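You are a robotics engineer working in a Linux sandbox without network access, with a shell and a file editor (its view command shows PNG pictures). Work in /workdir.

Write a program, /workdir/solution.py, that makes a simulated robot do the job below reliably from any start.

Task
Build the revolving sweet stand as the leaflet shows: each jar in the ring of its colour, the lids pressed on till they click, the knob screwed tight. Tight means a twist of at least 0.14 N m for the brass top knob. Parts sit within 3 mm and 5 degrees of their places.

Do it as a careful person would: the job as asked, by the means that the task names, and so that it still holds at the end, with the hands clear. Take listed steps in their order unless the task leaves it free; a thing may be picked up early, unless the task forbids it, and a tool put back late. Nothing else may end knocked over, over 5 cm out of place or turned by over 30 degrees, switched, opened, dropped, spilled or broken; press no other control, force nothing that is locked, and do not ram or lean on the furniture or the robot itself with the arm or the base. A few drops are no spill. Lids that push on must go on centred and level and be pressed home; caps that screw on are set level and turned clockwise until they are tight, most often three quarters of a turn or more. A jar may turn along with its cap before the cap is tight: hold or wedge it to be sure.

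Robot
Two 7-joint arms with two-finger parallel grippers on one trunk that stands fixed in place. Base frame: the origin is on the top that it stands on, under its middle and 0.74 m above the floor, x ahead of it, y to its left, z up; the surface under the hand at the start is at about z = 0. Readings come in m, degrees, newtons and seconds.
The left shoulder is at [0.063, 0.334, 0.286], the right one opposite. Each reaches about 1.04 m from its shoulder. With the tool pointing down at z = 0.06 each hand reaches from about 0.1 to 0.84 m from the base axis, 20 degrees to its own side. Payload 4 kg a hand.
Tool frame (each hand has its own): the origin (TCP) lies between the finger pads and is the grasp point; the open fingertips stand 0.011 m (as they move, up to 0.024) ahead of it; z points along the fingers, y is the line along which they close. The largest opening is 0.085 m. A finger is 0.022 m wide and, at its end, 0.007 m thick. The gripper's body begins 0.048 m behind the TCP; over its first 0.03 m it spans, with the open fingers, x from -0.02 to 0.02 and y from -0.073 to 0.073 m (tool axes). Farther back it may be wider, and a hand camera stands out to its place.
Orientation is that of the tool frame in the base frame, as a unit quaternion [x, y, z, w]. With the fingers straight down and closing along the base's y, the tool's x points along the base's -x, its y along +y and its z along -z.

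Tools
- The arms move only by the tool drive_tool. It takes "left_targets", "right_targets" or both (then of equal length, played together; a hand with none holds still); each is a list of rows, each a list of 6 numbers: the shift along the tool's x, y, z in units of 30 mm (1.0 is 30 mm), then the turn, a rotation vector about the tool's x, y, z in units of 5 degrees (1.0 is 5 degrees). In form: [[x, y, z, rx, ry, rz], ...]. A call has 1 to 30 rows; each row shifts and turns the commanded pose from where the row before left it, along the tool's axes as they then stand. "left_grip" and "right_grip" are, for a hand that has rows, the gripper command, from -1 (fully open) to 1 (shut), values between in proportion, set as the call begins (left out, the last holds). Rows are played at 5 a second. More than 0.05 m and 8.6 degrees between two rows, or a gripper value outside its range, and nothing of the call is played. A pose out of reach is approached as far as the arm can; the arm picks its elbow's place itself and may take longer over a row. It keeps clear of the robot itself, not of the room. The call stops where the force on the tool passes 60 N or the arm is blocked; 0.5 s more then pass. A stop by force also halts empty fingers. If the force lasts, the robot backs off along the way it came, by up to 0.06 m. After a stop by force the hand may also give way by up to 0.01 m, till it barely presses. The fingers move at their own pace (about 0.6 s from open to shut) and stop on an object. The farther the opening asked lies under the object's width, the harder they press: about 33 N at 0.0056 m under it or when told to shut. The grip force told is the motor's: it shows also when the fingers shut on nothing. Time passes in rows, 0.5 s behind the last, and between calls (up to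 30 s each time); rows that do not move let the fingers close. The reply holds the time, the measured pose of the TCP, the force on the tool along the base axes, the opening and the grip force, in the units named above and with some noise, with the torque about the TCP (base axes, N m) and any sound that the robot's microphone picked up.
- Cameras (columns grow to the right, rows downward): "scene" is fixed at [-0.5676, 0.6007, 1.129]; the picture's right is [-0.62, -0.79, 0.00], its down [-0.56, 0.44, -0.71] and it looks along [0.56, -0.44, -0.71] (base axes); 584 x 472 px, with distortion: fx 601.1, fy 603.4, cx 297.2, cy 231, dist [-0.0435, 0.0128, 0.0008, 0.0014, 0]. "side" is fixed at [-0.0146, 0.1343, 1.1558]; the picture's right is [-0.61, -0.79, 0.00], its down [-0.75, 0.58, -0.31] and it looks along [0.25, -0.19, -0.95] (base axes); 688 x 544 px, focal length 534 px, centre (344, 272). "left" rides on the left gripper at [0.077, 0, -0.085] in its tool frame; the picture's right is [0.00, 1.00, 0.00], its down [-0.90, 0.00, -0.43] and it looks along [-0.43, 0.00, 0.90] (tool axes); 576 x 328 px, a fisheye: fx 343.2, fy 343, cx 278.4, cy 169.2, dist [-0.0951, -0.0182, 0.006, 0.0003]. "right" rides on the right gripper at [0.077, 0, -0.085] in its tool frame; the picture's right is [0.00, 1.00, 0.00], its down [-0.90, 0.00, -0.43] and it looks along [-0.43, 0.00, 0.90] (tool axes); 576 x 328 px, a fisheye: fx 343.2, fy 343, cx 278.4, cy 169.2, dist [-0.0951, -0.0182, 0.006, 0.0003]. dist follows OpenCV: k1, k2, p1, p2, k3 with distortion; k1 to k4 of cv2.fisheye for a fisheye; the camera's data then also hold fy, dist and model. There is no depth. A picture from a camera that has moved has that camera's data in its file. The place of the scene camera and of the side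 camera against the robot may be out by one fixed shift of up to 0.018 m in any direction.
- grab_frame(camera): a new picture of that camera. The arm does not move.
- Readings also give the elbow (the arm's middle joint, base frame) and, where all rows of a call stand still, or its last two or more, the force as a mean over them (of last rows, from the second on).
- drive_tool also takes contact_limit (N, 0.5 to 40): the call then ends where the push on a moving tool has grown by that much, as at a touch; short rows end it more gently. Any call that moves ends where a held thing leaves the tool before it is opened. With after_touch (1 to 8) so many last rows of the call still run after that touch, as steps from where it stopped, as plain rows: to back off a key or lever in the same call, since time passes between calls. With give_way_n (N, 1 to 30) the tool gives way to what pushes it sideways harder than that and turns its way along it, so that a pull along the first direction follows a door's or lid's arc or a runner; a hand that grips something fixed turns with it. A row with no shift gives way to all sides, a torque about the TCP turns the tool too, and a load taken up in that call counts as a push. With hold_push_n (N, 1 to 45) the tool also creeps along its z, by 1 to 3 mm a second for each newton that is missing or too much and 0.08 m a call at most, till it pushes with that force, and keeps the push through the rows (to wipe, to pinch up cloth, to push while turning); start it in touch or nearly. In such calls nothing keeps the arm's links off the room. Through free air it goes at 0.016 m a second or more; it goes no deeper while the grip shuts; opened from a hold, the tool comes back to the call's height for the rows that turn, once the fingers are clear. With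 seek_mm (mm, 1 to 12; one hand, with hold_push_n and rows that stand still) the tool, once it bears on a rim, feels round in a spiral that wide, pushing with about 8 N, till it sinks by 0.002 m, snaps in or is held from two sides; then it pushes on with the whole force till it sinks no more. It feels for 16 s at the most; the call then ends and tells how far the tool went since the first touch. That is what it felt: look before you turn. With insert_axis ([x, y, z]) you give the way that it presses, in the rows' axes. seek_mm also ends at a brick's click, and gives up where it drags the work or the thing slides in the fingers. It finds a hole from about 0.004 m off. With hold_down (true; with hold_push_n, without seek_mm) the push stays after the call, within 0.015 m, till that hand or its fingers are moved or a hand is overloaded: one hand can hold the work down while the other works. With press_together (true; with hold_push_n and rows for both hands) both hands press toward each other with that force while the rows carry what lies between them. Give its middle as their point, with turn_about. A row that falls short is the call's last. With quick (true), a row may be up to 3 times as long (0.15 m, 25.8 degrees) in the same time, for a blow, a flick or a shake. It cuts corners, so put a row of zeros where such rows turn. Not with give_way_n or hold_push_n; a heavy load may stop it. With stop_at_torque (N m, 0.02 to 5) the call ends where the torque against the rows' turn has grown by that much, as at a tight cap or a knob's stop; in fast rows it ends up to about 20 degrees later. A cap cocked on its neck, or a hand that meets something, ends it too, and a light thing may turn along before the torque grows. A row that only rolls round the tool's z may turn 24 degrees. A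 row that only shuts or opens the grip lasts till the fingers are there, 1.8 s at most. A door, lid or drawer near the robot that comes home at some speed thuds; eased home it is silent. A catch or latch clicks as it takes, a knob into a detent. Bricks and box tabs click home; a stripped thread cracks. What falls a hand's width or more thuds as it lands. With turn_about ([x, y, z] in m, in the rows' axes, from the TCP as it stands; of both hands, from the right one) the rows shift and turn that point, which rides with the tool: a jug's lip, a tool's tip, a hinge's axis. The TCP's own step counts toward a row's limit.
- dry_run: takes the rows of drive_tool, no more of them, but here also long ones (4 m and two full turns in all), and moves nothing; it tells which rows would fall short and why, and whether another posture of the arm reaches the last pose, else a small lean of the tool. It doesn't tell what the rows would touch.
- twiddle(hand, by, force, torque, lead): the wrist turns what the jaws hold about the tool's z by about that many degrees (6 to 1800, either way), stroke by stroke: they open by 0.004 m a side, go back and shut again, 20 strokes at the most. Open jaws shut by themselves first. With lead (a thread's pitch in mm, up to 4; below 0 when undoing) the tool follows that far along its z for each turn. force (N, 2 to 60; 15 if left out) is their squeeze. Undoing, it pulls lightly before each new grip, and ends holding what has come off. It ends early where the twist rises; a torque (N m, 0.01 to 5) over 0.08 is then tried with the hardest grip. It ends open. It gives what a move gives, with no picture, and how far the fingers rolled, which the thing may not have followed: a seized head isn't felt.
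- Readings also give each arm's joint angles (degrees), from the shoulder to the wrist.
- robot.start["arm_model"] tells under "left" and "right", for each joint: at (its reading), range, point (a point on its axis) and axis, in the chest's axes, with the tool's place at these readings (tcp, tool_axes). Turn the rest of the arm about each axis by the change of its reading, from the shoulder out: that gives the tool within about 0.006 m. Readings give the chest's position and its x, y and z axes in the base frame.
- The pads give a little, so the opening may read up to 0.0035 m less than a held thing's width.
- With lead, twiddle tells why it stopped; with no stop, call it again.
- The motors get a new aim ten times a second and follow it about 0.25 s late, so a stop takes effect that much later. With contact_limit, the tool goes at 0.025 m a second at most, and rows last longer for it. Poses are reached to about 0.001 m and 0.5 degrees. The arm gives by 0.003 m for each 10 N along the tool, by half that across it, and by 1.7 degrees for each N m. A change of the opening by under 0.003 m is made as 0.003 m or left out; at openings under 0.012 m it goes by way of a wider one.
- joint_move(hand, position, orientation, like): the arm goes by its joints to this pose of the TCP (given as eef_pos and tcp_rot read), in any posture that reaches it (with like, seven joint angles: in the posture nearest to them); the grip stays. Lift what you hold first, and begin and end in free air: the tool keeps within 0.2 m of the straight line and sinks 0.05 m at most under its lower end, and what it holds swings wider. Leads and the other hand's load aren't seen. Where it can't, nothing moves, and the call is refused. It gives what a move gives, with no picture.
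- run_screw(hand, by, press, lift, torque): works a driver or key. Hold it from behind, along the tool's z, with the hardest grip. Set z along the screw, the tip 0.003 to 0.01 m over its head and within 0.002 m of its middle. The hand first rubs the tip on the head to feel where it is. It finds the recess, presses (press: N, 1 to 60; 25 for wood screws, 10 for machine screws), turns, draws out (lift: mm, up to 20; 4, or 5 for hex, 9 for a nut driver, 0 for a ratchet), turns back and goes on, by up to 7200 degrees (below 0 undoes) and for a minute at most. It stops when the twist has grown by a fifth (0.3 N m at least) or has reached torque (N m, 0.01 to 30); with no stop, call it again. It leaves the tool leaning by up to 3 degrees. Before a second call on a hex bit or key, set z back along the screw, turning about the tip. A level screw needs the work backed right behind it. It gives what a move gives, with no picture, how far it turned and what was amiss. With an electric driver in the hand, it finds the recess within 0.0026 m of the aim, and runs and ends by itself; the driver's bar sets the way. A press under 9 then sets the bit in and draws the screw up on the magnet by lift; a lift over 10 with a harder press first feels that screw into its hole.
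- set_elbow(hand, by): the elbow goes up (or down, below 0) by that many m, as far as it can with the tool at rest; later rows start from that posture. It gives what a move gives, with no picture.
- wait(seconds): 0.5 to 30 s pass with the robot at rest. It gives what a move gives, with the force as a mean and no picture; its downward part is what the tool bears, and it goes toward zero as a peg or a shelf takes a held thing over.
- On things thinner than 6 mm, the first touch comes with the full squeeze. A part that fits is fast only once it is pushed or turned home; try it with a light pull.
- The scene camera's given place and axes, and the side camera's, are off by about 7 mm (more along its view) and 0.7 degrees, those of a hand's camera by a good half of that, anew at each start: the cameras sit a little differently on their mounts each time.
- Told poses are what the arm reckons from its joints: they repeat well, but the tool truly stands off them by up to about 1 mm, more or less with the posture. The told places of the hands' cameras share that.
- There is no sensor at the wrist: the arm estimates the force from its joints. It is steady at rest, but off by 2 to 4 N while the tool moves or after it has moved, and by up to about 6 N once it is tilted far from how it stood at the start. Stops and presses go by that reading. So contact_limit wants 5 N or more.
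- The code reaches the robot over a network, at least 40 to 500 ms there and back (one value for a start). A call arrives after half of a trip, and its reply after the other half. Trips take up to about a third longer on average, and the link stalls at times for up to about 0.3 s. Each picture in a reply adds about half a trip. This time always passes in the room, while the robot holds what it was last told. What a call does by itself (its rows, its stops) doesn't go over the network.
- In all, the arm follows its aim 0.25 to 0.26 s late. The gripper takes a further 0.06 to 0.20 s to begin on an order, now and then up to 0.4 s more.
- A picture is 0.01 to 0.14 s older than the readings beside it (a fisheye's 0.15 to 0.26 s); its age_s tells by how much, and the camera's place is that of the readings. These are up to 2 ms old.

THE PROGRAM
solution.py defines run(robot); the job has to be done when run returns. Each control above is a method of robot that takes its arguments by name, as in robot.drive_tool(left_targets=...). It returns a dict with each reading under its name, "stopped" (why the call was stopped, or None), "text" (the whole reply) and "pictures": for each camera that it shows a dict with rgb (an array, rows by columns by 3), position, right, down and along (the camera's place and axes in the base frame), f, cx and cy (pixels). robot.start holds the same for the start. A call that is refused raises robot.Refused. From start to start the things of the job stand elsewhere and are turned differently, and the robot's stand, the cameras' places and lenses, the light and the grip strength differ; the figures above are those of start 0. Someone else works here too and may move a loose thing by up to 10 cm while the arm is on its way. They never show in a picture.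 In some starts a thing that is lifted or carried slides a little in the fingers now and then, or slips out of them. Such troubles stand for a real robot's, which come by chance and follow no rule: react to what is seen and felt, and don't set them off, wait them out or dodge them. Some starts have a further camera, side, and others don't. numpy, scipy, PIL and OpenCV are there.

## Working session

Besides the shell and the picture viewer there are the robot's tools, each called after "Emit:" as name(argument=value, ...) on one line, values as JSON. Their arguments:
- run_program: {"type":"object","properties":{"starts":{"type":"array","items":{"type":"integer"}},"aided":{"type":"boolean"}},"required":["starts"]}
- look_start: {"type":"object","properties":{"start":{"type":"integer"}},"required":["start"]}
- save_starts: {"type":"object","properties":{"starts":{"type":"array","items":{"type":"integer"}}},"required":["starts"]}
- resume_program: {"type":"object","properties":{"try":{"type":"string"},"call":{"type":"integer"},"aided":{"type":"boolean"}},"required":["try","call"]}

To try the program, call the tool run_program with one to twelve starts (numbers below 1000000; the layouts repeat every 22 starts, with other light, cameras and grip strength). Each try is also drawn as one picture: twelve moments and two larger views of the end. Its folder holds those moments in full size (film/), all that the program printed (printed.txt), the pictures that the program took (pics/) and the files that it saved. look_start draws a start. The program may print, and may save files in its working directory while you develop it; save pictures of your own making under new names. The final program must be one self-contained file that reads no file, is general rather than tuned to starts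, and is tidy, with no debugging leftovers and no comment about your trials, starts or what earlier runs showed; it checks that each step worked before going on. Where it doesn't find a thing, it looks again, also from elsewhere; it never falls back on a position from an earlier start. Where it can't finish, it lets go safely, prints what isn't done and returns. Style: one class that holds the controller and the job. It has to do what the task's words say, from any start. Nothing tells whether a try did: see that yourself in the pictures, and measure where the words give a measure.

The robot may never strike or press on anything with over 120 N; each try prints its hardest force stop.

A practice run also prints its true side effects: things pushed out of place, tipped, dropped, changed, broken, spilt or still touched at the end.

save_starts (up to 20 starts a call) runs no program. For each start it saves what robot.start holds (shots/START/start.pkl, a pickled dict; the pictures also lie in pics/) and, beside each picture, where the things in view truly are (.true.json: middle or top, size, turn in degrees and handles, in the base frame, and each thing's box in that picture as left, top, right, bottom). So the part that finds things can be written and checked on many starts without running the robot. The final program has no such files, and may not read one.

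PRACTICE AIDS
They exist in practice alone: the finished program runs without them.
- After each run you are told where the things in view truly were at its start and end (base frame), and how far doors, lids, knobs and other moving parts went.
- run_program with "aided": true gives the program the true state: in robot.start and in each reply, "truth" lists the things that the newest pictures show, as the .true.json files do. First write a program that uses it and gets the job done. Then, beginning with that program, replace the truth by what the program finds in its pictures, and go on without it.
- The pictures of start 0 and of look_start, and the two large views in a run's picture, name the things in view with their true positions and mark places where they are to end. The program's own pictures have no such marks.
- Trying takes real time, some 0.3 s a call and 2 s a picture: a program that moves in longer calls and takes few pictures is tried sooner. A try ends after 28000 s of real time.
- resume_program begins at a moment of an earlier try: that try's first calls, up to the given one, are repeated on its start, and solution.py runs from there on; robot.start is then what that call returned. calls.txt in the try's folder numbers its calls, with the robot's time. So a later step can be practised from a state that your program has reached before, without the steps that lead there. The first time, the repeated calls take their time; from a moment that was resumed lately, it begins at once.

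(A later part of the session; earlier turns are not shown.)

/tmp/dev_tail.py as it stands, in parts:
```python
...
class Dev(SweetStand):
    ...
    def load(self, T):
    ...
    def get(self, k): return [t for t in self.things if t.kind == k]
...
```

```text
33 down 0.155 z 0.0997 true [0.46  0.192 0.101] 8 t 66.6 tcp [0.4576, 0.1995, 0.1215] F [0.4, -0.4, -1.4] M [-0.04, 0.03, 0.05] op 0.0305 33.2 stop stopped in row 4 (left hand): the force on the tool changed by as much []
34 seek z 0.0335 true [0.46  0.192 0.035] 7 t 81.0 tcp [0.4581, 0.1998, 0.0553] F [-0.7, -1.5, 2.2] M [0.2, 0.14, -0.07] op 0.0305 33.0 stop stopped in row 3 (left hand): it sank and bears again, or is held from ['the left tool went since the first touch: [0.0006, -0.0001, 0.0002]']
35 down 0.155 z 0.1539 true [0.461 0.193 0.155] 8 t 86.6 tcp [0.4583, 0.2003, 0.1757] F [-0.3, -1.2, -3.5] M [-0.29, 0.31, -0.24] op 0.0305 33.4 stop  []
36 down 0.045 z 0.0444 true [0.461 0.192 0.046] 8 t 88.8 tcp [0.4588, 0.2, 0.0662] F [-1.6, 0.2, 1.0] M [-0.24, -0.01, -0.05] op 0.0305 32.5 stop  []
37 down 0.027 z 0.0333 true [0.461 0.192 0.034] 8 t 90.4 tcp [0.4589, 0.1996, 0.0551] F [1.1, -0.6, 1.6] M [-0.13, 0.23, -0.02] op 0.0305 33.1 stop stopped in row 4 (left hand): the force on the tool changed by as much []
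   END brass thrust washer [0.46  0.193 0.03 ] 0
== 40 sweet stand turntable right tilt 40 head 315 turn 30 cost 1.94
refused it found no way there; nothing moved
refused it found no way there; nothing moved
refused it found no way there; nothing moved
TROUBLE the right arm finds no free way
drive_tool 14 real 319 sim 55
grab_frame 12 real 37 sim 0
joint_move 18 real 133 sim 49
real 491.42909598350525 from 09:52:01

start 11: the program ran to its end; ended at 619 s after 243 calls; force stops 0; side effects: none; picture: runs/009_start11/film.png
truly, at the start (base frame, m): sweet stand foot middle [0.333, 0.008, 0.091], turned 119.0 degrees; brass thrust washer middle [0.176, 0.406, 0.02], turned -75.0 degrees; sweet stand turntable middle [0.379, 0.24, 0.025], turned -89.0 degrees; red sweet jar middle [0.152, -0.002, 0.041], turned -1.0 degrees; green sweet jar middle [0.417, -0.376, 0.041], turned 44.0 degrees; yellow sweet jar middle [0.133, -0.111, 0.041], turned -46.0 degrees; brown sweet jar middle [0.27, -0.252, 0.041], turned 8.0 degrees; sweet stand sign middle [0.254, 0.418, 0.053], turned -166.0 degrees; sweet jar lid middle [0.256, -0.156, 0.014], turned -13.0 degrees; sweet jar lid middle [0.363, -0.158, 0.014], turned 118.0 degrees; sweet jar lid middle [0.185, -0.365, 0.014], turned 168.0 degrees; sweet jar lid middle [0.334, -0.333, 0.014], turned 0.0 degrees; brass top knob middle [0.209, 0.329, 0.011], turned -98.0 degrees; sweet stand leaflet middle [0.615, -0.033, 0.133], turned -94.0 degrees; peg board middle [0.249, 0.425, 0.023], turned -75.0 degrees
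truly, at the end (base frame, m): sweet stand foot middle [0.333, 0.008, 0.091], turned 119.0 degrees; brass thrust washer middle [0.333, 0.008, 0.032], turned -152.0 degrees; sweet stand turntable middle [0.334, 0.008, 0.059], turned -120.0 degrees; red sweet jar middle [0.351, -0.053, 0.08], turned -49.0 degrees; green sweet jar middle [0.394, 0.025, 0.08], turned 101.0 degrees; yellow sweet jar middle [0.317, 0.069, 0.08], turned -1.0 degrees; brown sweet jar middle [0.272, -0.009, 0.08], turned 20.0 degrees; sweet stand sign middle [0.334, 0.008, 0.127], turned 134.0 degrees; sweet jar lid middle [0.351, -0.053, 0.127], turned -3.0 degrees; sweet jar lid middle [0.394, 0.025, 0.127], turned 115.0 degrees; sweet jar lid middle [0.317, 0.069, 0.127], turned -162.0 degrees; sweet jar lid middle [0.272, -0.009, 0.127], turned 59.0 degrees; brass top knob middle [0.333, 0.008, 0.181], turned -128.0 degrees

209 lifted t 567.5 tcp [0.1876, -0.3598, 0.2501] F [0.6, -0.4, -0.4] M [0.11, 0.13, -0.05] op 0.0175 40.0 stop  []
   in hand [-0.1     0.0894 -0.2463] tilt 0
   offset [ 0. -0.  0.]
212 down 0.129 z 0.1279 true [0.314 0.07  0.128] 0 t 572.9 tcp [0.3144, 0.0748, 0.1693] F [1.2, -0.8, 1.7] M [0.24, 0.23, -0.03] op 0.0175 39.5 stop  []
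213 down 0.110 z 0.1142 true [0.314 0.07  0.114] 0 t 574.6 tcp [0.3144, 0.0753, 0.1556] F [0.1, -0.6, 2.6] M [0.18, 0.05, -0.04] op 0.0175 40.1 stop stopped in row 5 (left hand): the force on the tool changed by as much []
214 press 15 z 0.1134 true [0.315 0.069 0.113] 1 t 576.1 tcp [0.3144, 0.0742, 0.1548] F [-0.8, 3.7, 13.1] M [0.12, 0.15, -0.01] op 0.0175 39.4 stop  []
215 press 25 z 0.1119 true [0.316 0.068 0.112] 0 t 577.6 tcp [0.3156, 0.0736, 0.1533] F [-2.4, 6.0, 23.1] M [0.2, 0.1, -0.06] op 0.0175 39.7 stop  ['heard: snap']
216 press 40 z 0.1093 true [0.317 0.068 0.112] 0 t 579.1 tcp [0.3163, 0.0724, 0.1507] F [-4.2, 11.7, 38.3] M [0.41, 0.33, 0.03] op 0.0175 39.5 stop  []
   END sweet jar lid [0.316 0.068 0.113] 0
== 219 sweet jar lid right tilt 15 head 135 turn 60 cost 0.81
227 gripped t 597.0 tcp [0.3372, -0.3371, 0.0419] F [-0.9, -0.8, 0.8] M [0.19, -0.18, -0.28] op 0.0172 39.8 stop  []
229 lifted t 599.6 tcp [0.3385, -0.3374, 0.2015] F [-1.5, 0.1, -2.1] M [0.15, -0.22, -0.18] op 0.0172 39.4 stop  []
   in hand [ 0.2669  0.1514 -0.1463] tilt 0
   offset [0. 0. 0.]
232 down 0.129 z 0.1293 true [ 0.271 -0.01   0.129] 0 t 603.8 tcp [0.276, -0.009, 0.1707] F [-1.0, 0.3, 0.3] M [0.07, -0.3, -0.07] op 0.0172 39.5 stop  []
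233 down 0.110 z 0.1143 true [ 0.271 -0.01   0.114] 0 t 605.7 tcp [0.2761, -0.0083, 0.1557] F [-0.2, -0.8, 1.7] M [0.29, -0.21, -0.25] op 0.0172 39.9 stop stopped in row 5 (right hand): the force on the tool changed by as muc []
234 press 15 z 0.1132 true [ 0.27  -0.01   0.113] 1 t 607.1 tcp [0.2749, -0.0084, 0.1546] F [-1.0, -1.5, 14.6] M [0.25, -0.19, -0.27] op 0.0172 40.0 stop  []
235 press 25 z 0.1116 true [ 0.269 -0.009  0.111] 2 t 608.6 tcp [0.274, -0.008, 0.153] F [0.7, -1.5, 24.3] M [-0.01, -0.01, -0.23] op 0.0172 39.6 stop  ['heard: snap']
236 press 40 z 0.1081 true [ 0.269 -0.009  0.111] 2 t 610.1 tcp [0.2736, -0.0079, 0.1495] F [1.0, -1.9, 40.4] M [0.03, 0.06, -0.13] op 0.0172 39.3 stop  []
   END sweet jar lid [ 0.272 -0.009  0.113] 0
drive_tool 127 real 1143 sim 260
grab_frame 58 real 156 sim 0
joint_move 52 real 421 sim 162
twiddle 6 real 1083 sim 196
real 2806.894198656082 from 09:52:04

start 12: the program ran to its end; ended at 779 s after 270 calls; force stops 0; side effects: none; picture: runs/009_start12/film.png
truly, at the start (base frame, m): sweet stand foot middle [0.149, 0.129, 0.091], turned -89.0 degrees; brass thrust washer middle [0.235, 0.29, 0.02], turned -90.0 degrees; sweet stand turntable middle [0.36, 0.126, 0.025], turned -85.0 degrees; red sweet jar middle [0.331, -0.072, 0.041], turned 107.0 degrees; green sweet jar middle [0.141, -0.181, 0.041], turned -12.0 degrees; yellow sweet jar middle [0.458, -0.33, 0.041], turned 151.0 degrees; brown sweet jar middle [0.419, -0.164, 0.041], turned -100.0 degrees; sweet stand sign middle [0.303, 0.387, 0.043], turned 172.0 degrees; sweet jar lid middle [0.312, -0.185, 0.014], turned -96.0 degrees; sweet jar lid middle [0.299, -0.292, 0.014], turned -148.0 degrees; sweet jar lid middle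 [0.145, -0.021, 0.014], turned -84.0 degrees; sweet jar lid middle [0.292, -0.406, 0.014], turned -178.0 degrees; brass top knob middle [0.393, 0.3, 0.021], turned 95.0 degrees; peg board middle [0.31, 0.29, 0.023], turned -90.0 degrees; sweet stand leaflet middle [0.634, -0.107, 0.133], turned -90.0 degrees
truly, at the end (base frame, m): sweet stand foot middle [0.149, 0.129, 0.091], turned -89.0 degrees; brass thrust washer middle [0.149, 0.129, 0.032], turned -96.0 degrees; sweet stand turntable middle [0.149, 0.129, 0.059], turned -63.0 degrees; red sweet jar middle [0.209, 0.11, 0.08], turned 118.0 degrees; green sweet jar middle [0.168, 0.19, 0.08], turned 16.0 degrees; yellow sweet jar middle [0.077, 0.155, 0.102], turned -126.0 degrees; brown sweet jar middle [0.131, 0.068, 0.08], turned 6.0 degrees; sweet stand sign middle [0.149, 0.129, 0.127], turned 81.0 degrees; sweet jar lid middle [0.209, 0.11, 0.127], turned -92.0 degrees; sweet jar lid middle [0.168, 0.19, 0.127], turned -80.0 degrees; sweet jar lid middle [0.077, 0.155, 0.149], turned -82.0 degrees; sweet jar lid middle [0.131, 0.068, 0.127], turned -80.0 degrees; brass top knob middle [0.149, 0.129, 0.181], turned 58.0 degrees
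 [0.0819, 0.1562, 0.172] F [-6.6, -0.7, 26.6] M [0.54, -0.29, 0.13] op 0.0173 25.9 stop  ['heard: snap']
242 press 40 z 0.1298 true [0.08  0.163 0.133] 1 t 718.1 tcp [0.0813, 0.157, 0.1712] F [-7.7, -1.2, 43.2] M [0.75, -0.29, 0.15] op 0.0173 25.5 stop  []
   MOVED sweet jar lid [0.0766 0.1631 0.136 ] [0.081 0.163 0.135] tilt 0
   END sweet jar lid [0.081 0.163 0.135] 0
== 245 sweet jar lid right tilt 15 head 150 turn 90 cost 1.0
253 gripped t 736.4 tcp [0.2978, -0.4091, 0.0411] F [0.8, -1.0, 0.0] M [0.06, 0.26, 0.08] op 0.0179 26.2 stop  []
255 lifted t 739.3 tcp [0.2968, -0.4085, 0.2018] F [-0.3, 1.2, -2.5] M [-0.06, 0.01, 0.11] op 0.0179 25.9 stop  []
   in hand [ 1.5947  1.3875 -0.4463] tilt 0
   offset [ 3.8358 -1.1344  0.    ]
258 down 0.129 z 0.1282 true [0.128 0.07  0.129] 0 t 744.8 tcp [0.1319, 0.0754, 0.1696] F [1.7, 0.3, 0.1] M [0.04, 0.19, 0.38] op 0.0179 25.4 stop  []
259 down 0.110 z 0.1200 true [0.127 0.07  0.121] 4 t 746.4 tcp [0.1317, 0.0759, 0.1614] F [0.4, -0.6, -0.5] M [0.43, -0.06, 0.4] op 0.0179 25.8 stop stopped in row 5 (right hand): the force on the tool changed by as muc []
260 seek z 0.1111 true [0.132 0.07  0.114] 2 t 764.0 tcp [0.137, 0.076, 0.1525] F [-2.1, -1.7, 6.8] M [0.22, -0.09, 0.39] op 0.0176 25.6 stop  ['the right tool went since the first touch: [0.0054, 0.0006, -0.0022]']
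261 press 15 z 0.1096 true [0.131 0.069 0.113] 1 t 765.5 tcp [0.1358, 0.0748, 0.151] F [-1.8, -4.2, 15.1] M [0.08, -0.11, 0.23] op 0.0176 25.8 stop  []
262 press 25 z 0.1085 true [0.131 0.068 0.112] 1 t 767.1 tcp [0.135, 0.0739, 0.1499] F [-1.7, -6.5, 27.2] M [0.09, -0.14, 0.26] op 0.0176 25.8 stop  ['heard: snap']
263 press 40 z 0.1083 true [0.13  0.067 0.112] 1 t 768.6 tcp [0.1348, 0.0733, 0.1497] F [-1.0, -8.5, 43.8] M [0.04, 0.02, 0.12] op 0.0176 26.3 stop  []
   MOVED red sweet jar [0.207 0.102 0.039] [0.209 0.11  0.039] tilt 0
   MOVED green sweet jar [0.176 0.186 0.039] [0.168 0.19  0.039] tilt 0
   MOVED yellow sweet jar [0.081 0.163 0.061] [0.077 0.155 0.061] tilt 0
   MOVED brown sweet jar [0.124 0.071 0.039] [0.131 0.068 0.039] tilt 0
   MOVED sweet jar lid [0.207 0.102 0.113] [0.209 0.11  0.113] tilt 0
   MOVED sweet jar lid [0.176 0.186 0.113] [0.168 0.19  0.113] tilt 0
   MOVED sweet jar lid [0.081 0.163 0.135] [0.077 0.155 0.135] tilt 0
   END sweet jar lid [0.131 0.068 0.113] 0
drive_tool 144 real 2274 sim 412
grab_frame 59 real 165 sim 0
joint_move 61 real 462 sim 171
twiddle 6 real 941 sim 195
real 3846.5473902225494 from 09:50:49

start 14: the program ran to its end; ended at 655 s after 277 calls; force stops 1, the hardest at 60 N; side effects: none; picture: runs/009_start14/film.png
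truly, at the start (base frame, m): sweet stand foot middle [0.3, 0.0, 0.091], turned -90.0 degrees; brass thrust washer middle [0.176, 0.413, 0.02], turned -82.0 degrees; sweet stand turntable middle [0.348, 0.221, 0.025], turned -82.0 degrees; red sweet jar middle [0.388, -0.191, 0.041], turned -81.0 degrees; green sweet jar middle [0.449, 0.016, 0.041], turned 35.0 degrees; yellow sweet jar middle [0.431, -0.272, 0.041], turned 165.0 degrees; brown sweet jar middle [0.231, -0.399, 0.041], turned 76.0 degrees; sweet stand sign middle [0.114, 0.212, 0.043], turned 63.0 degrees; sweet jar lid middle [0.28, -0.139, 0.014], turned -128.0 degrees; sweet jar lid middle [0.082, -0.147, 0.014], turned 130.0 degrees; sweet jar lid middle [0.302, -0.234, 0.014], turned -53.0 degrees; sweet jar lid middle [0.283, -0.32, 0.014], turned 0.0 degrees; brass top knob middle [0.224, 0.468, 0.016], turned -170.0 degrees; sweet stand leaflet middle [0.62, -0.001, 0.133], turned -96.0 degrees
truly, at the end (base frame, m): sweet stand foot middle [0.299, 0.005, 0.091], turned -91.0 degrees; brass thrust washer middle [0.299, 0.005, 0.032], turned -45.0 degrees; sweet stand turntable middle [0.299, 0.005, 0.059], turned -96.0 degrees; red sweet jar middle [0.339, -0.044, 0.08], turned -42.0 degrees; green sweet jar middle [0.348, 0.044, 0.08], turned 53.0 degrees; yellow sweet jar middle [0.26, 0.054, 0.08], turned -128.0 degrees; brown sweet jar middle [0.25, -0.035, 0.08], turned 169.0 degrees; sweet stand sign middle [0.299, 0.005, 0.127], turned 38.0 degrees; sweet jar lid middle [0.339, -0.044, 0.127], turned -118.0 degrees; sweet jar lid middle [0.348, 0.044, 0.127], turned -161.0 degrees; sweet jar lid middle [0.26, 0.054, 0.127], turned -34.0 degrees; sweet jar lid middle [0.25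, -0.035, 0.127], turned 17.0 degrees; brass top knob middle [0.299, 0.005, 0.181], turned 101.0 degrees
.09, -0.05] op 0.0176 26.7 stop  ['stops so far: 1, the hardest at 60 N']
   MOVED yellow sweet jar [0.261 0.058 0.039] [0.265 0.057 0.039] tilt 0
   END sweet jar lid [0.265 0.057 0.113] 0
== 255 sweet jar lid left tilt -15 head 150 turn 15 cost 0.81
261 gripped t 634.7 tcp [0.2783, -0.3172, 0.041] F [-0.1, 1.3, 0.3] M [-0.24, -0.13, -0.05] op 0.0179 27.1 stop  ['stops so far: 1, the hardest at 60 N']
263 lifted t 637.1 tcp [0.2785, -0.3173, 0.2011] F [-1.3, 0.2, -0.8] M [0.03, -0.27, -0.23] op 0.0179 26.8 stop  ['stops so far: 1, the hardest at 60 N']
   in hand [ 0.1331  0.7514 -0.4463] tilt 0
   offset [-0.8264  1.8213  0.    ]
266 down 0.129 z 0.1278 true [ 0.244 -0.03   0.128] 0 t 640.5 tcp [0.2391, -0.0286, 0.1692] F [-2.1, 0.6, 0.6] M [-0.09, -0.47, 0.06] op 0.0179 27.0 stop  ['stops so far: 1, the hardest at 60 N']
267 down 0.110 z 0.1136 true [ 0.244 -0.031  0.114] 0 t 642.3 tcp [0.2387, -0.0294, 0.155] F [-2.4, -0.6, 1.2] M [-0.12, -0.38, 0.01] op 0.0179 27.0 stop stopped in row 5 (left hand): the force on the tool changed by as much ['stops so far: 1, the hardest at 60 N']
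268 press 15 z 0.1123 true [ 0.245 -0.033  0.113] 1 t 643.7 tcp [0.2402, -0.0318, 0.1537] F [-3.6, -0.6, 12.6] M [0.1, -0.36, 0.17] op 0.0179 26.9 stop  ['stops so far: 1, the hardest at 60 N']
269 press 25 z 0.1092 true [ 0.247 -0.036  0.111] 1 t 645.0 tcp [0.2417, -0.0342, 0.1506] F [-5.9, -0.3, 20.5] M [-0.12, -0.44, -0.18] op 0.0179 26.6 stop  ['heard: snap', 'stops so far: 1, the hardest at 60 N']
270 press 40 z 0.1085 true [ 0.248 -0.038  0.111] 2 t 646.4 tcp [0.2434, -0.0362, 0.1499] F [-7.6, 3.0, 36.8] M [0.08, -0.15, 0.11] op 0.0179 26.8 stop  ['stops so far: 1, the hardest at 60 N']
   MOVED red sweet jar [ 0.333 -0.049  0.039] [ 0.339 -0.044  0.039] tilt 0
   MOVED green sweet jar [0.352 0.038 0.039] [0.348 0.044 0.039] tilt 0
   MOVED yellow sweet jar [0.265 0.057 0.039] [0.26  0.054 0.039] tilt 0
   MOVED brown sweet jar [ 0.245 -0.032  0.039] [ 0.25  -0.035  0.039] tilt 0
   MOVED sweet jar lid [ 0.333 -0.049  0.113] [ 0.339 -0.044  0.113] tilt 0
   MOVED sweet jar lid [0.352 0.038 0.113] [0.348 0.044 0.113] tilt 0
   MOVED sweet jar lid [0.265 0.057 0.113] [0.26  0.054 0.113] tilt 0
   MOVED sweet jar lid [ 0.2442 -0.0302  0.114 ] [ 0.25  -0.035  0.113] tilt 0
   END sweet jar lid [ 0.25  -0.035  0.113] 0
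drive_tool 153 real 1490 sim 314
grab_frame 66 real 136 sim 0
joint_move 52 real 379 sim 150
twiddle 6 real 1159 sim 191
real 3169.394109725952 from 09:50:53

start 21: the program ran to its end; ended at 572 s after 240 calls; force stops 0; side effects: none; picture: runs/009_start21/film.png
truly, at the start (base frame, m): sweet stand foot middle [0.307, -0.094, 0.091], turned 178.0 degrees; brass thrust washer middle [0.282, 0.309, 0.02], turned -73.0 degrees; sweet stand turntable middle [0.348, 0.131, 0.025], turned 177.0 degrees; red sweet jar middle [0.447, -0.048, 0.041], turned 48.0 degrees; green sweet jar middle [0.263, -0.406, 0.041], turned -26.0 degrees; yellow sweet jar middle [0.426, -0.266, 0.041], turned -91.0 degrees; brown sweet jar middle [0.413, -0.358, 0.041], turned 71.0 degrees; sweet stand sign middle [0.093, 0.148, 0.043], turned 84.0 degrees; sweet jar lid middle [0.152, -0.257, 0.014], turned 11.0 degrees; sweet jar lid middle [0.164, -0.068, 0.014], turned -79.0 degrees; sweet jar lid middle [0.397, -0.467, 0.014], turned -61.0 degrees; sweet jar lid middle [0.278, -0.265, 0.014], turned 44.0 degrees; brass top knob middle [0.442, 0.384, 0.021], turned -113.0 degrees; sweet stand leaflet middle [0.606, -0.086, 0.133], turned -90.0 degrees; peg board middle [0.354, 0.331, 0.023], turned -73.0 degrees
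truly, at the end (base frame, m): sweet stand foot middle [0.308, -0.094, 0.091], turned 178.0 degrees; brass thrust washer middle [0.308, -0.095, 0.032], turned -85.0 degrees; sweet stand turntable middle [0.308, -0.095, 0.059], turned 168.0 degrees; red sweet jar middle [0.254, -0.131, 0.08], turned 86.0 degrees; green sweet jar middle [0.342, -0.148, 0.08], turned 12.0 degrees; yellow sweet jar middle [0.362, -0.061, 0.08], turned -97.0 degrees; brown sweet jar middle [0.274, -0.042, 0.08], turned 139.0 degrees; sweet stand sign middle [0.308, -0.095, 0.127], turned 47.0 degrees; sweet jar lid middle [0.254, -0.131, 0.127], turned 30.0 degrees; sweet jar lid middle [0.342, -0.148, 0.127], turned -3.0 degrees; sweet jar lid middle [0.362, -0.061, 0.127], turned 2.0 degrees; sweet jar lid middle [0.274, -0.042, 0.127], turned 58.0 degrees; brass top knob middle [0.308, -0.094, 0.181], turned 172.0 degrees
1.2 tcp [0.3971, -0.4666, 0.1999] F [1.4, 0.1, -0.2] M [0.02, 0.19, 0.0] op 0.0182 32.8 stop  []
   in hand [-0.1    -0.5    -0.3318] tilt 0
   offset [ 0. -0.  0.]
209 down 0.129 z 0.1280 true [ 0.363 -0.061  0.128] 0 t 525.5 tcp [0.3635, -0.0614, 0.1674] F [0.4, 0.1, 0.9] M [-0.07, 0.08, -0.04] op 0.0182 32.9 stop  []
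210 down 0.110 z 0.1141 true [ 0.364 -0.061  0.114] 1 t 527.4 tcp [0.3639, -0.0608, 0.1535] F [0.0, 0.9, 1.7] M [-0.15, 0.08, -0.05] op 0.0182 32.6 stop stopped in row 5 (right hand): the force on the tool changed by as muc []
211 press 15 z 0.1115 true [ 0.365 -0.06   0.112] 1 t 528.8 tcp [0.3648, -0.06, 0.1509] F [-0.6, 0.0, 14.0] M [-0.13, 0.17, 0.01] op 0.0182 32.6 stop  ['heard: snap']
212 press 25 z 0.1092 true [ 0.365 -0.06   0.111] 2 t 530.2 tcp [0.3649, -0.0593, 0.1486] F [-2.3, -1.2, 24.2] M [-0.26, 0.14, 0.11] op 0.0182 33.0 stop  []
213 press 40 z 0.1090 true [ 0.365 -0.059  0.111] 2 t 531.7 tcp [0.3648, -0.0585, 0.1484] F [-5.5, -2.5, 41.0] M [-0.46, 0.24, 0.08] op 0.0182 33.1 stop  []
   END sweet jar lid [ 0.361 -0.061  0.113] 0
== 216 sweet jar lid left tilt -15 head 105 turn 15 cost 1.85
224 gripped t 549.9 tcp [0.277, -0.2593, 0.0413] F [1.1, -0.1, -0.9] M [-0.06, 0.32, -0.04] op 0.0182 33.1 stop  []
226 lifted t 552.7 tcp [0.2759, -0.2596, 0.2515] F [-0.1, -1.0, 0.3] M [0.06, -0.09, -0.05] op 0.0182 32.8 stop  []
   in hand [ 0.1053  0.6875 -0.9463] tilt 1
   offset [0. 0. 0.]
229 down 0.129 z 0.1289 true [ 0.274 -0.041  0.129] 0 t 557.0 tcp [0.2712, -0.0353, 0.1703] F [-0.2, -0.4, -0.1] M [-0.1, 0.04, 0.12] op 0.0182 32.6 stop  []
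230 down 0.110 z 0.1137 true [ 0.274 -0.041  0.114] 0 t 558.8 tcp [0.2711, -0.036, 0.1551] F [0.3, -0.5, 0.9] M [0.03, 0.08, 0.11] op 0.0182 33.0 stop stopped in row 5 (left hand): the force on the tool changed by as much []
231 press 15 z 0.1134 true [ 0.275 -0.043  0.114] 1 t 560.2 tcp [0.272, -0.0373, 0.1548] F [-2.4, 3.5, 14.2] M [0.04, 0.1, 0.02] op 0.0182 32.6 stop  []
232 press 25 z 0.1112 true [ 0.275 -0.044  0.114] 2 t 561.6 tcp [0.2731, -0.0392, 0.1526] F [-3.8, 5.6, 22.1] M [0.05, 0.06, 0.08] op 0.0182 32.3 stop  []
233 press 40 z 0.1103 true [ 0.275 -0.045  0.113] 2 t 563.0 tcp [0.2732, -0.0402, 0.1517] F [-7.2, 11.4, 37.4] M [0.29, 0.26, 0.06] op 0.0182 32.9 stop  ['heard: snap']
   END sweet jar lid [ 0.274 -0.042  0.113] 0
drive_tool 125 real 1056 sim 238
grab_frame 58 real 146 sim 0
joint_move 51 real 387 sim 144
twiddle 6 real 1127 sim 189
real 2719.6029856204987 from 09:50:52
```

```bash
tail -20 /tmp/mem.log
```

```text
Mem:            3984         637        3289          13         282        3347
14
10:45:38
Mem:            3984         519        3472          13         216        3465
9
10:47:38
Mem:            3984         491        3545          13         144        3493
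9
10:49:38
Mem:            3984         494        3552          13         123        3490
9
10:51:38
Mem:            3984         451        3562          13         190        3533
5
10:53:38
Mem:            3984         408        3636          13         128        3576
5
10:55:38
Mem:            3984         324        3710          13         148        3660
2
```

```bash
cd /workdir
cat > dev/pp.sh <<'EOF'
#!/bin/bash
# compact view of a dev log
sed -e 's/stopped in row [0-9]* ([a-z]* hand): //; s/the force on the tool changed by as mu[a-z]*/TOUCH/; s/ stop  \[\]//; s/ tcp \[[^]]*\]//; s/ \[\]$//; s/sweet stand //; s/sweet //; s/brass [a-z]* //' "$1"
EOF
chmod +x dev/pp.sh; dev/pp.sh runs/009_start0/printed.txt | sed -n '/knob/,/END knob/p' | cut -c1-230 | head -30; for s in 0 1 2 4 5 6 7 8 11 12 14 21; do echo "--- $s $(grep OFFSET runs/009_start$s/printed.txt) grip $(grep -m1 gripped runs/009_start$s/printed.txt | sed 's/.*op //' | cut -c1-12)"; dev/pp.sh runs/009_start$s/printed.txt | grep -v 'MOVED' | awk '/^==/{name=$3" "$4; tl=$0; sub(/.*tilt/,"",tl); split(tl,a," "); tl=a[1]} /seek/{k[name]++; printf "seek(%s,%s) ",name,tl} /in hand/{gsub(/[][]/,""); if ($3*$3+$4*$4+$5*$5>5 || $7>2) printf "SLIP(%s %s: %.1f %.1f %.1f t%s) ",name,tl,$3,$4,$5,$7} /LOST|NO PLAN|TROUBLE/{printf "[%s] ",substr($0,1,40)} END{print ""}'; done
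```

```text
NO PLAN knob
== 67 knob left tilt 30 head 255 turn -75 cost 0.42
74 gripped t 132.6 F [-0.5, 0.3, -1.3] M [-0.06, 0.01, 0.18] op 0.0275 32.7
76 lifted t 135.0 F [0.4, -0.3, -2.7] M [-0.02, 0.33, -0.07] op 0.0275 32.9
   in hand [0.3359 0.2    0.4039] tilt 0
79 down 0.012 z 0.0104 true [0.35 0.2  0.01] 0 t 141.0 F [1.2, 0.6, 0.5] M [-0.09, 0.0, 0.44] op 0.0275 33.0
80 down -0.004 z 0.0001 true [0.35 0.2  0.  ] 0 t 142.7 F [0.7, 1.4, 1.5] M [-0.26, -0.07, 0.42] op 0.0275 32.9 stop TOUCH
   END knob [0.35 0.2  0.  ] 0
== 83 knob right tilt 0 head 135 turn -15 cost 1.27
91 gripped t 163.8 F [0.4, -0.6, 1.6] M [0.12, 0.01, 0.06] op 0.0268 32.6
93 lifted t 166.9 F [-0.1, -0.6, -0.4] M [0.19, -0.06, 0.03] op 0.0268 33.0
   in hand [ 0.3    -0.5     0.5022] tilt 0
   offset [-0. -0.  0.]
96 down 0.165 z 0.1775 true [ 0.326 -0.042  0.178] 0 t 171.6 F [0.8, -0.1, 3.0] M [0.09, -0.07, 0.03] op 0.0268 32.4 stop TOUCH
97 twiddle z 0.1767 true [ 0.326 -0.042  0.176] 0 t 206.4 F [0.0, 0.6, 2.4] M [0.0, -0.22, -0.11] op 0.0412 0.1 stop  ['fingers rolled: 360.0', 'strokes: 4']
   yaws (-134.0, -103.0) -133.0 -103.0 None
98 twiddle z 0.1752 true [ 0.326 -0.042  0.175] 0 t 240.2 F [-0.7, 0.8, 0.6] M [-0.12, -0.16, 0.02] op 0.0412 0.1 stop  ['fingers rolled: 360.0', 'strokes: 4']
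   yaws (-133.0, -103.0) -132.0 -103.0 None
99 twiddle z 0.1740 true [ 0.326 -0.042  0.174] 0 t 274.1 F [-0.2, 0.0, 0.7] M [0.04, -0.16, 0.02] op 0.0412 0.1 stop  ['fingers rolled: 360.0', 'strokes: 4']
   yaws (-132.0, -103.0) -132.0 -103.0 None
100 twiddle z 0.1727 true [ 0.326 -0.042  0.173] 0 t 308.2 F [0.0, -0.2, 0.3] M [-0.03, -0.16, 0.05] op 0.0412 0.1 stop  ['fingers rolled: 360.0', 'strokes: 4']
   yaws (-132.0, -103.0) -132.0 -103.0 None
101 twiddle z 0.1716 true [ 0.326 -0.042  0.171] 0 t 342.5 F [0.8, -0.4, 0.0] M [-0.01, -0.02, 0.05] op 0.0412 0.0 stop  ['fingers rolled: 360.0', 'strokes: 4']
   yaws (-132.0, -103.0) -131.0 -103.0 None
102 twiddle z 0.1710 true [ 0.326 -0.042  0.17 ] 0 t 384.1 F [-0.9, -0.3, 1.9] M [0.14, -0.25, -0.17] op 0.0409 0.0 stop the twist at the wrist rose to the torque asked for ['fingers rolled: 327.0', 'strokes: 5']
   yaws (-131.0, -103.0) -131.0 -103.0 the twist at the wrist rose to the torque asked for
104 final z 0.1710 true [ 0.326 -0.042  0.17 ] 0 t 387.3 F [0.0, 0.3, -0.3] M [-0.03, 0.01, -0.09] op 0.0275 32.6 stop the torque grew by the amount asked; th
   yaws -133.0 -103.0
105 final z 0.1705 true [ 0.326 -0.042  0.17 ] 0 t 388.9 F [-0.2, 0.2, -0.1] M [-0.04, -0.02, -0.28] op 0.0275 32.9 stop the torque grew by the amount asked; th
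   yaws -134.0 -103.0
--- 0 OFFSET 0.0 grip  []
[NO PLAN knob] [NO PLAN jar lid] SLIP(jar lid 15: -0.2 -0.3 5.4 t0) 
--- 1 OFFSET 0.001 grip  []
seek(sign right,0) 
--- 2 OFFSET 0.002 grip  []
seek(washer right,40) seek(turntable right,40) [NO PLAN jar lid] [NO PLAN jar lid] [NO PLAN jar lid] [NO PLAN jar lid] [TROUBLE take] 
--- 4 OFFSET 0.0015 grip  []
[NO PLAN knob] 
--- 5 OFFSET 0.0 grip  []
seek(turntable right,40) seek(turntable right,40) [TROUBLE the right arm finds no free way] 
--- 6 OFFSET 0.0025 grip  []
seek(washer right,40) seek(turntable right,40) seek(turntable right,40) [TROUBLE the left arm finds no free way] 
--- 7 OFFSET 0.001 grip  []
seek(washer left,40) seek(washer left,40) [TROUBLE the right arm finds no free way] 
--- 8 OFFSET 0.003 grip  []
seek(washer left,40) [LOST at lift] seek(sign left,-15) seek(knob left,0) seek(green jar,15) seek(jar lid,0) seek(jar lid,0) 
--- 11 OFFSET 0.0 grip  []
seek(washer left,-52) SLIP(knob right 0: 1.2 1.1 1.6 t0) 
--- 12 OFFSET 0.004 grip  []
seek(washer right,40) seek(turntable right,40) seek(sign left,15) SLIP(knob left 0: 3.1 3.8 0.7 t1) seek(knob left,0) seek(green jar,-58) seek(yellow jar,15) seek(brown jar,15) seek(jar lid,15) seek(jar lid,15) seek(jar lid,15) seek(jar lid,15) 
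--- 14 OFFSET 0.002 grip  []
SLIP(washer right 40: -0.4 -0.3 0.8 t4) seek(washer right,40) seek(turntable left,40) seek(turntable left,40) seek(turntable left,40) seek(sign right,0) [NO PLAN knob] SLIP(knob left 30: -0.0 0.3 0.3 t24) [NO PLAN jar lid] SLIP(jar lid 0: -0.6 0.7 4.7 t0) 
--- 21 OFFSET 0.0 grip  []
```

```bash
cd /workdir && sh() { echo "--- $1 $2"; dev/pp.sh runs/009_start$1/printed.txt | sed -n "/== [0-9]* $2/,/END $2/p" | grep -v 'MOVED\|gripped\|yaws' | sed -e 's/ M \[[^]]*\]//; s/op \([0-9.]*\) [0-9.]*/op \1/; s/the [a-z]* tool went since the first touch/went/' | cut -c1-190 | head -${3:-20}; }; sh 2 washer; sh 2 turntable; sh 5 turntable; sh 11 washer; sh 12 washer; sh 12 turntable; sh 14 turntable; sh 1 sign;  sh 12 sign; sh 8 turntable 8
```

```text
--- 2 washer
== 16 washer right tilt 40 head 135 turn -15 cost 4.08
26 lifted t 48.7 F [-0.2, 2.7, -0.8] op 0.0319
   in hand [-0.2517  0.4178  0.5057] tilt 1
   offset [1.6704 1.0999 0.    ]
29 down 0.155 z 0.1703 true [0.265 0.008 0.17 ] 1 t 54.9 F [-1.7, 1.9, 1.6] op 0.0319 stop TOUCH
30 seek z 0.0906 true [0.263 0.009 0.09 ] 2 t 66.0 F [0.3, 2.8, 1.2] op 0.0319 stop  ['went: [-0.002, 0.0008, -0.0797]']
31 down 0.155 z 0.1549 true [0.263 0.009 0.155] 2 t 69.7 F [0.6, 0.3, -0.5] op 0.0319
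32 down 0.045 z 0.0449 true [0.263 0.009 0.045] 2 t 72.1 F [0.5, 2.8, 0.0] op 0.0319
33 down 0.027 z 0.0354 true [0.263 0.009 0.035] 2 t 74.1 F [1.0, 2.2, 0.4] op 0.0319 stop TOUCH
   END washer [0.263 0.009 0.03 ] 0
--- 2 turntable
== 36 turntable right tilt 40 head 150 turn 0 cost 1.96
44 lifted t 93.6 F [-1.5, 2.1, -5.7] op 0.0281
   in hand [ 0.7389 -1.3048  0.5226] tilt 0
   offset [-1.7732  0.9251  0.    ]
47 down 0.155 z 0.1637 true [0.262 0.009 0.163] 2 t 99.1 F [1.4, 2.2, -5.5] op 0.0281 stop TOUCH
48 seek z 0.0839 true [0.262 0.009 0.084] 0 t 112.1 F [-0.6, 1.7, -3.9] op 0.0281
49 down 0.155 z 0.1546 true [0.262 0.008 0.154] 0 t 116.0 F [1.2, 3.2, -4.9] op 0.0281
50 down 0.049 z 0.0485 true [0.262 0.009 0.048] 0 t 118.4 F [2.1, 1.3, -2.7] op 0.0281
51 down 0.031 z 0.0343 true [0.262 0.008 0.036] 1 t 120.5 F [-0.6, 2.6, -4.3] op 0.0281 stop TOUCH
   END turntable [0.262 0.007 0.034] 0
--- 5 turntable
== 35 turntable right tilt 40 head 0 turn -15 cost 1.95
45 lifted t 75.1 F [-0.7, 0.6, -5.6] op 0.0267
   in hand [ 0.2795 -1.1022  0.0226] tilt 0
   offset [-0.  0.  0.]
48 down 0.155 z 0.1678 true [0.601 0.097 0.168] 0 t 80.1 F [0.0, -0.8, -6.5] op 0.0267 stop TOUCH
49 seek z 0.0883 true [0.601 0.097 0.088] 1 t 92.8 F [0.2, -2.8, -3.5] op 0.0267
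50 down 0.155 z 0.1283 true [0.601 0.097 0.128] 0 t 95.7 F [-1.1, -1.8, -4.9] op 0.0264 stop TOUCH
51 seek z 0.0495 true [0.601 0.097 0.049] 0 t 108.4 F [1.3, -1.4, -5.8] op 0.0264
52 down 0.155 z 0.1555 true [0.601 0.097 0.155] 0 t 113.5 F [-0.8, -0.2, -5.9] op 0.0264
53 down 0.049 z 0.0490 true [0.6   0.097 0.049] 0 t 115.9 F [0.1, -1.6, -5.8] op 0.0264
54 down 0.031 z 0.0346 true [0.601 0.097 0.034] 0 t 117.8 F [0.3, -2.0, -3.5] op 0.0264 stop TOUCH
   END turntable [0.601 0.097 0.034] 0
--- 11 washer
== 19 washer left tilt -52 head 105 turn -75 cost 4.86
29 lifted t 51.4 F [0.4, -0.9, 1.2] op 0.0304
   in hand [-0.6612 -0.1005 -0.0339] tilt 0
   offset [0. 0. 0.]
32 down 0.155 z 0.1702 true [0.334 0.009 0.17 ] 0 t 57.7 F [0.5, 0.4, -0.3] op 0.0304 stop TOUCH
33 seek z 0.0900 true [0.333 0.008 0.09 ] 0 t 67.3 F [1.1, 0.3, -0.4] op 0.0304 stop  ['went: [-0.0007, -0.0008, -0.0801]']
34 down 0.155 z 0.1544 true [0.333 0.008 0.155] 0 t 71.6 F [0.4, 0.6, -2.3] op 0.0304
35 down 0.045 z 0.0448 true [0.333 0.008 0.045] 0 t 73.9 F [1.7, 0.2, 0.4] op 0.0304
36 down 0.027 z 0.0359 true [0.334 0.008 0.036] 0 t 75.5 F [-0.3, -0.1, -0.4] op 0.0304 stop TOUCH
   END washer [0.333 0.008 0.03 ] 0
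--- 12 washer
== 19 washer right tilt 40 head 150 turn 0 cost 4.06
28 lifted t 49.0 F [2.5, 0.7, -1.3] op 0.0317
   in hand [-0.0178 -0.7483 -1.7943] tilt 1
   offset [-2.7119  2.9404  0.    ]
31 down 0.155 z 0.1703 true [0.148 0.13  0.17 ] 3 t 53.8 F [1.2, 0.9, 1.4] op 0.0317 stop TOUCH
32 seek z 0.0902 true [0.149 0.129 0.09 ] 2 t 64.8 F [2.0, -1.0, 1.6] op 0.0317 stop  ['went: [0.0004, -0.002, -0.08]']
33 down 0.155 z 0.1553 true [0.149 0.128 0.155] 2 t 68.3 F [-0.2, 0.0, -2.7] op 0.0317
34 down 0.045 z 0.0446 true [0.149 0.128 0.044] 2 t 70.7 F [1.1, 1.2, 0.8] op 0.0317
35 down 0.027 z 0.0376 true [0.15  0.129 0.038] 2 t 72.3 F [0.1, 0.5, -1.2] op 0.0317 stop TOUCH
   END washer [0.149 0.128 0.03 ] 0
--- 12 turntable
== 38 turntable left tilt 40 head 225 turn -30 cost 1.94
== 45 turntable right tilt 40 head 90 turn 30 cost 1.95
55 lifted t 108.3 F [1.0, 0.4, -4.9] op 0.0272
   in hand [-0.4952  0.1611  0.5226] tilt 0
   offset [3.9135 0.8275 0.    ]
58 down 0.155 z 0.1682 true [0.151 0.129 0.168] 1 t 113.3 F [0.7, -0.1, -3.9] op 0.0264 stop TOUCH
59 seek z 0.0877 true [0.149 0.129 0.088] 1 t 121.8 F [1.9, 1.8, -7.0] op 0.0264 stop  ['went: [-0.001, -0.0001, -0.0806]']
60 down 0.155 z 0.1553 true [0.149 0.129 0.155] 1 t 125.4 F [1.4, 1.4, -5.8] op 0.0264
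61 down 0.049 z 0.0492 true [0.15  0.128 0.049] 0 t 127.8 F [0.8, 0.8, -3.0] op 0.0264
62 down 0.031 z 0.0339 true [0.149 0.129 0.034] 0 t 129.6 F [2.1, 1.6, 2.3] op 0.0264
   END turntable [0.149 0.129 0.034] 0
--- 14 turntable
== 37 turntable left tilt 40 head 255 turn -30 cost 1.95
47 lifted t 85.5 F [-0.6, -2.2, -5.8] op 0.0275
   in hand [0.1227 0.3227 0.1226] tilt 1
   offset [ 0.0253 -1.9998  0.    ]
50 down 0.155 z 0.1679 true [ 0.299 -0.001  0.168] 2 t 90.0 F [-1.2, -1.3, -3.6] op 0.0275 stop TOUCH
51 seek z 0.0884 true [0.3   0.    0.088] 0 t 102.6 F [-3.0, 2.1, 0.2] op 0.0275
52 down 0.155 z 0.1104 true [ 0.3   -0.001  0.11 ] 0 t 104.5 F [-1.6, 0.0, -3.9] op 0.0275 stop TOUCH
53 seek z 0.0341 true [0.298 0.003 0.041] 1 t 111.3 F [-1.9, 3.2, -4.3] op 0.0269 stop the force on the tool passed its limit a ['stops so far: 1, the hardest at 60 N']
54 down 0.155 z 0.0445 true [0.298 0.003 0.052] 1 t 112.7 F [-2.1, 0.7, -3.0] op 0.0269 stop TOUCH ['stops so far: 1, the hardest at 60 N']
55 seek z 0.0201 true [0.298 0.004 0.034] 0 t 119.8 F [-1.8, -0.3, -1.9] op 0.0269 stop it sank and bears again, or is held from ['went: [-0.0014, 0.0003, -0.0071]', 'stops so far: 1, the ha
56 down 0.155 z 0.1549 true [0.299 0.004 0.169] 0 t 126.0 F [-1.3, 0.2, -3.8] op 0.0269 stop  ['stops so far: 1, the hardest at 60 N']
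57 down 0.049 z 0.0483 true [0.299 0.004 0.062] 1 t 128.2 F [0.8, -0.9, -3.7] op 0.0269 stop  ['stops so far: 1, the hardest at 60 N']
58 down 0.031 z 0.0304 true [0.299 0.005 0.044] 1 t 129.6 F [-1.2, -1.2, -1.8] op 0.0269 stop  ['stops so far: 1, the hardest at 60 N']
   END turntable [0.299 0.004 0.034] 0
--- 1 sign
== 48 sign right tilt 0 head 165 turn -30 cost 0.02
57 lifted t 115.6 F [0.2, -1.1, -0.9] op 0.0512
   in hand [-0.5    -0.5     0.3939] tilt 1
   offset [ 0.9801 -0.1985  0.    ]
60 down 0.155 z 0.1691 true [ 0.348  -0.049   0.1685] 1 t 122.1 F [-0.7, -0.6, 1.3] op 0.0512 stop TOUCH
61 seek z 0.0895 true [ 0.348  -0.05    0.0895] 1 t 130.9 F [-0.4, -0.2, 0.3] op 0.0512 stop  ['went: [-0.0013, -0.0013, -0.0796]']
62 down 0.155 z 0.1554 true [ 0.348  -0.051   0.1545] 0 t 134.7 F [-0.7, 0.0, 1.0] op 0.0512
63 down 0.099 z 0.0989 true [ 0.348  -0.05    0.0985] 0 t 136.7 F [-0.3, -1.1, -0.2] op 0.0512
64 down 0.081 z 0.0846 true [ 0.348  -0.051   0.0845] 0 t 138.8 F [-1.3, -0.8, 1.5] op 0.0512 stop TOUCH
   END sign [ 0.348  -0.05    0.0845] 0
--- 12 sign
== 65 sign left tilt 15 head 225 turn -75 cost 0.22
75 lifted t 153.1 F [0.2, -2.0, -0.1] op 0.0515
   in hand [ 0.1334 -0.9955  0.0491] tilt 1
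   offset [-2.3589  3.2304  0.    ]
78 down 0.155 z 0.1698 true [0.148  0.131  0.1695] 1 t 158.8 F [-1.3, -4.5, 2.1] op 0.0515 stop TOUCH
79 seek z 0.0896 true [0.149  0.129  0.0895] 1 t 167.8 F [-0.5, -0.4, 2.5] op 0.0515 stop  ['went: [0.0009, -0.0017, -0.0791]']
80 down 0.155 z 0.1547 true [0.149  0.129  0.1545] 0 t 171.3 F [-1.1, -0.1, -1.0] op 0.0515
81 down 0.099 z 0.0987 true [0.149  0.129  0.0985] 1 t 173.1 F [-0.7, -2.3, 3.3] op 0.0515
82 down 0.081 z 0.0842 true [0.149  0.129  0.0845] 1 t 174.9 F [-1.2, -0.1, 3.2] op 0.0515 stop TOUCH
   END sign [0.15   0.129  0.0845] 0
--- 8 turntable
== 33 turntable right tilt 40 head 45 turn 0 cost 1.95
44 lifted t 94.9 F [1.6, 1.7, -4.6] op 0.0269
   in hand [0.6773 0.6773 0.1226] tilt 1
   offset [2.749  1.2013 0.    ]
47 down 0.155 z 0.1547 true [0.211 0.156 0.154] 1 t 100.6 F [-2.4, 1.7, -2.0] op 0.0265
48 down 0.049 z 0.0483 true [0.211 0.156 0.048] 0 t 103.0 F [-1.0, 0.3, -3.6] op 0.0265
49 down 0.031 z 0.0341 true [0.211 0.156 0.034] 0 t 105.0 F [0.0, -0.7, -2.8] op 0.0265 stop TOUCH
   END turntable [0.211 0.156 0.034] 0
```

```bash
cd /workdir && cat > dev/events.py <<'EOF'
"""Lists from truth logs: things that jump while no hand is near, and slips in the hand."""
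import sys,pickle,numpy as np
from scipy.spatial.transform import Rotation as R
np.set_printoptions(precision=3,suppress=True,linewidth=200)
for f in sys.argv[1:]:
    L=pickle.load(open(f+'/log.pkl','rb'));print('--',f,'grip',max(l[2]['left_finger_force'] for l in L),max(l[2]['right_finger_force'] for l in L))
    for i in range(1,len(L)):
        a,b=L[i-1][2],L[i][2]
        for t in b.get('truth',[]):
            c=[u for u in a.get('truth',[]) if u['name']==t['name']]
            if not c or len(c)!=sum(u['name']==t['name'] for u in b['truth']): continue
            u=min(c,key=lambda u:np.linalg.norm(np.subtract(u['centre'],t['centre'])));d=np.subtract(t['centre'],u['centre'])
            near=[h for h in('left','right') if np.linalg.norm(np.subtract(a[h+'_eef_pos'],u['centre']))<.045]
            if not near and np.linalg.norm(d)>.008 and u['foot_top_z'][0]<.025 and 'lid' not in t['name'] or not near and 'lid' in t['name'] and .008<np.linalg.norm(d) and u['foot_top_z'][0]<.01 and t['foot_top_z'][0]<.01:
                print(i,L[i][0],'t',b['clock'],'JUMP',t['name'],u['centre'],'->',t['centre'],t['tilt'],'dyaw',t['yaw']-u['yaw'],'hand dist',[round(float(np.linalg.norm(np.subtract(b[h+'_eef_pos'],u['centre']))),2) for h in('left','right')])
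            for h in near:
                if a[h+'_finger_force']>10 and L[i][0]=='drive_tool' and not any(k in L[i][1] for k in('hold_push_n','contact_limit',h+'_grip')):
                    o=[R.from_quat(s[h+'_tcp_rot']).inv().apply(np.subtract(v['centre'],s[h+'_eef_pos'])) for s,v in((a,u),(b,t))]
                    if np.linalg.norm(o[1]-o[0])>.0025 or abs(t['tilt']-u['tilt'])>3: print(i,'t',b['clock'],'SLIP',t['name'],(o[1]-o[0])*1000,u['centre'],t['centre'],'tilt',u['tilt'],t['tilt'],'tcp z',b[h+'_eef_pos'][2],b['stopped'],b[h+'_opening'],[l for l in b['text'].split('\n') if 'heard' in l])
EOF
python3 dev/events.py runs/009_start* | cut -c1-300
```

```text
-- runs/009_start0 grip 33.7 33.6
-- runs/009_start1 grip 32.3 32.3
-- runs/009_start11 grip 40.5 40.0
-- runs/009_start12 grip 26.2 26.3
43 drive_tool t 87.5 JUMP sweet stand turntable [0.36, 0.126, 0.025] -> [0.415, 0.136, 0.025] 0 dyaw 0.0 hand dist [0.08, 0.73]
92 drive_tool t 196.2 JUMP peg board [0.316, 0.29, 0.023] -> [0.316, 0.291, 0.211] 1 dyaw 0.0 hand dist [0.22, 0.85]
93 t 198.8 SLIP brass top knob [-4.403 -3.799  1.404] [0.397, 0.301, 0.211] [0.146, 0.126, 0.211] tilt 1 1 tcp z 0.2276 None 0.0275 []
-- runs/009_start14 grip 27.3 27.7
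28 t 43.8 SLIP brass thrust washer [ 1.052 -0.083  1.368] [0.177, 0.413, 0.203] [0.3, 0.0, 0.201] tilt 0 4 tcp z 0.2195 None 0.0304 []
225 t 572.9 SLIP sweet jar lid [-0.011  0.621  4.501] [0.41, -0.22, 0.014] [0.41, -0.22, 0.17] tilt 0 0 tcp z 0.2 None 0.0173 []
-- runs/009_start2 grip 26.8 26.5
-- runs/009_start21 grip 33.6 33.2
-- runs/009_start4 grip 21.5 21.6
48 t 78.6 SLIP sweet stand turntable [-2.231 -0.029  1.18 ] [0.258, 0.071, 0.18] [0.256, 0.07, 0.074] tilt 6 0 tcp z 0.0941 None 0.0262 []
-- runs/009_start5 grip 27.3 27.7
-- runs/009_start6 grip 22.2 22.3
-- runs/009_start7 grip 33.4 0.1
-- runs/009_start8 grip 33.2 33.7
62 t 132.4 SLIP sweet stand sign [-36.979  -0.647 144.545] [0.552, 0.58, 0.043] [0.554, 0.579, 0.043] tilt 0 2 tcp z 0.2285 stopped in row 8 (left hand): the held thing left the tool; the commanded pose is now the measured one 0.0004 []
```

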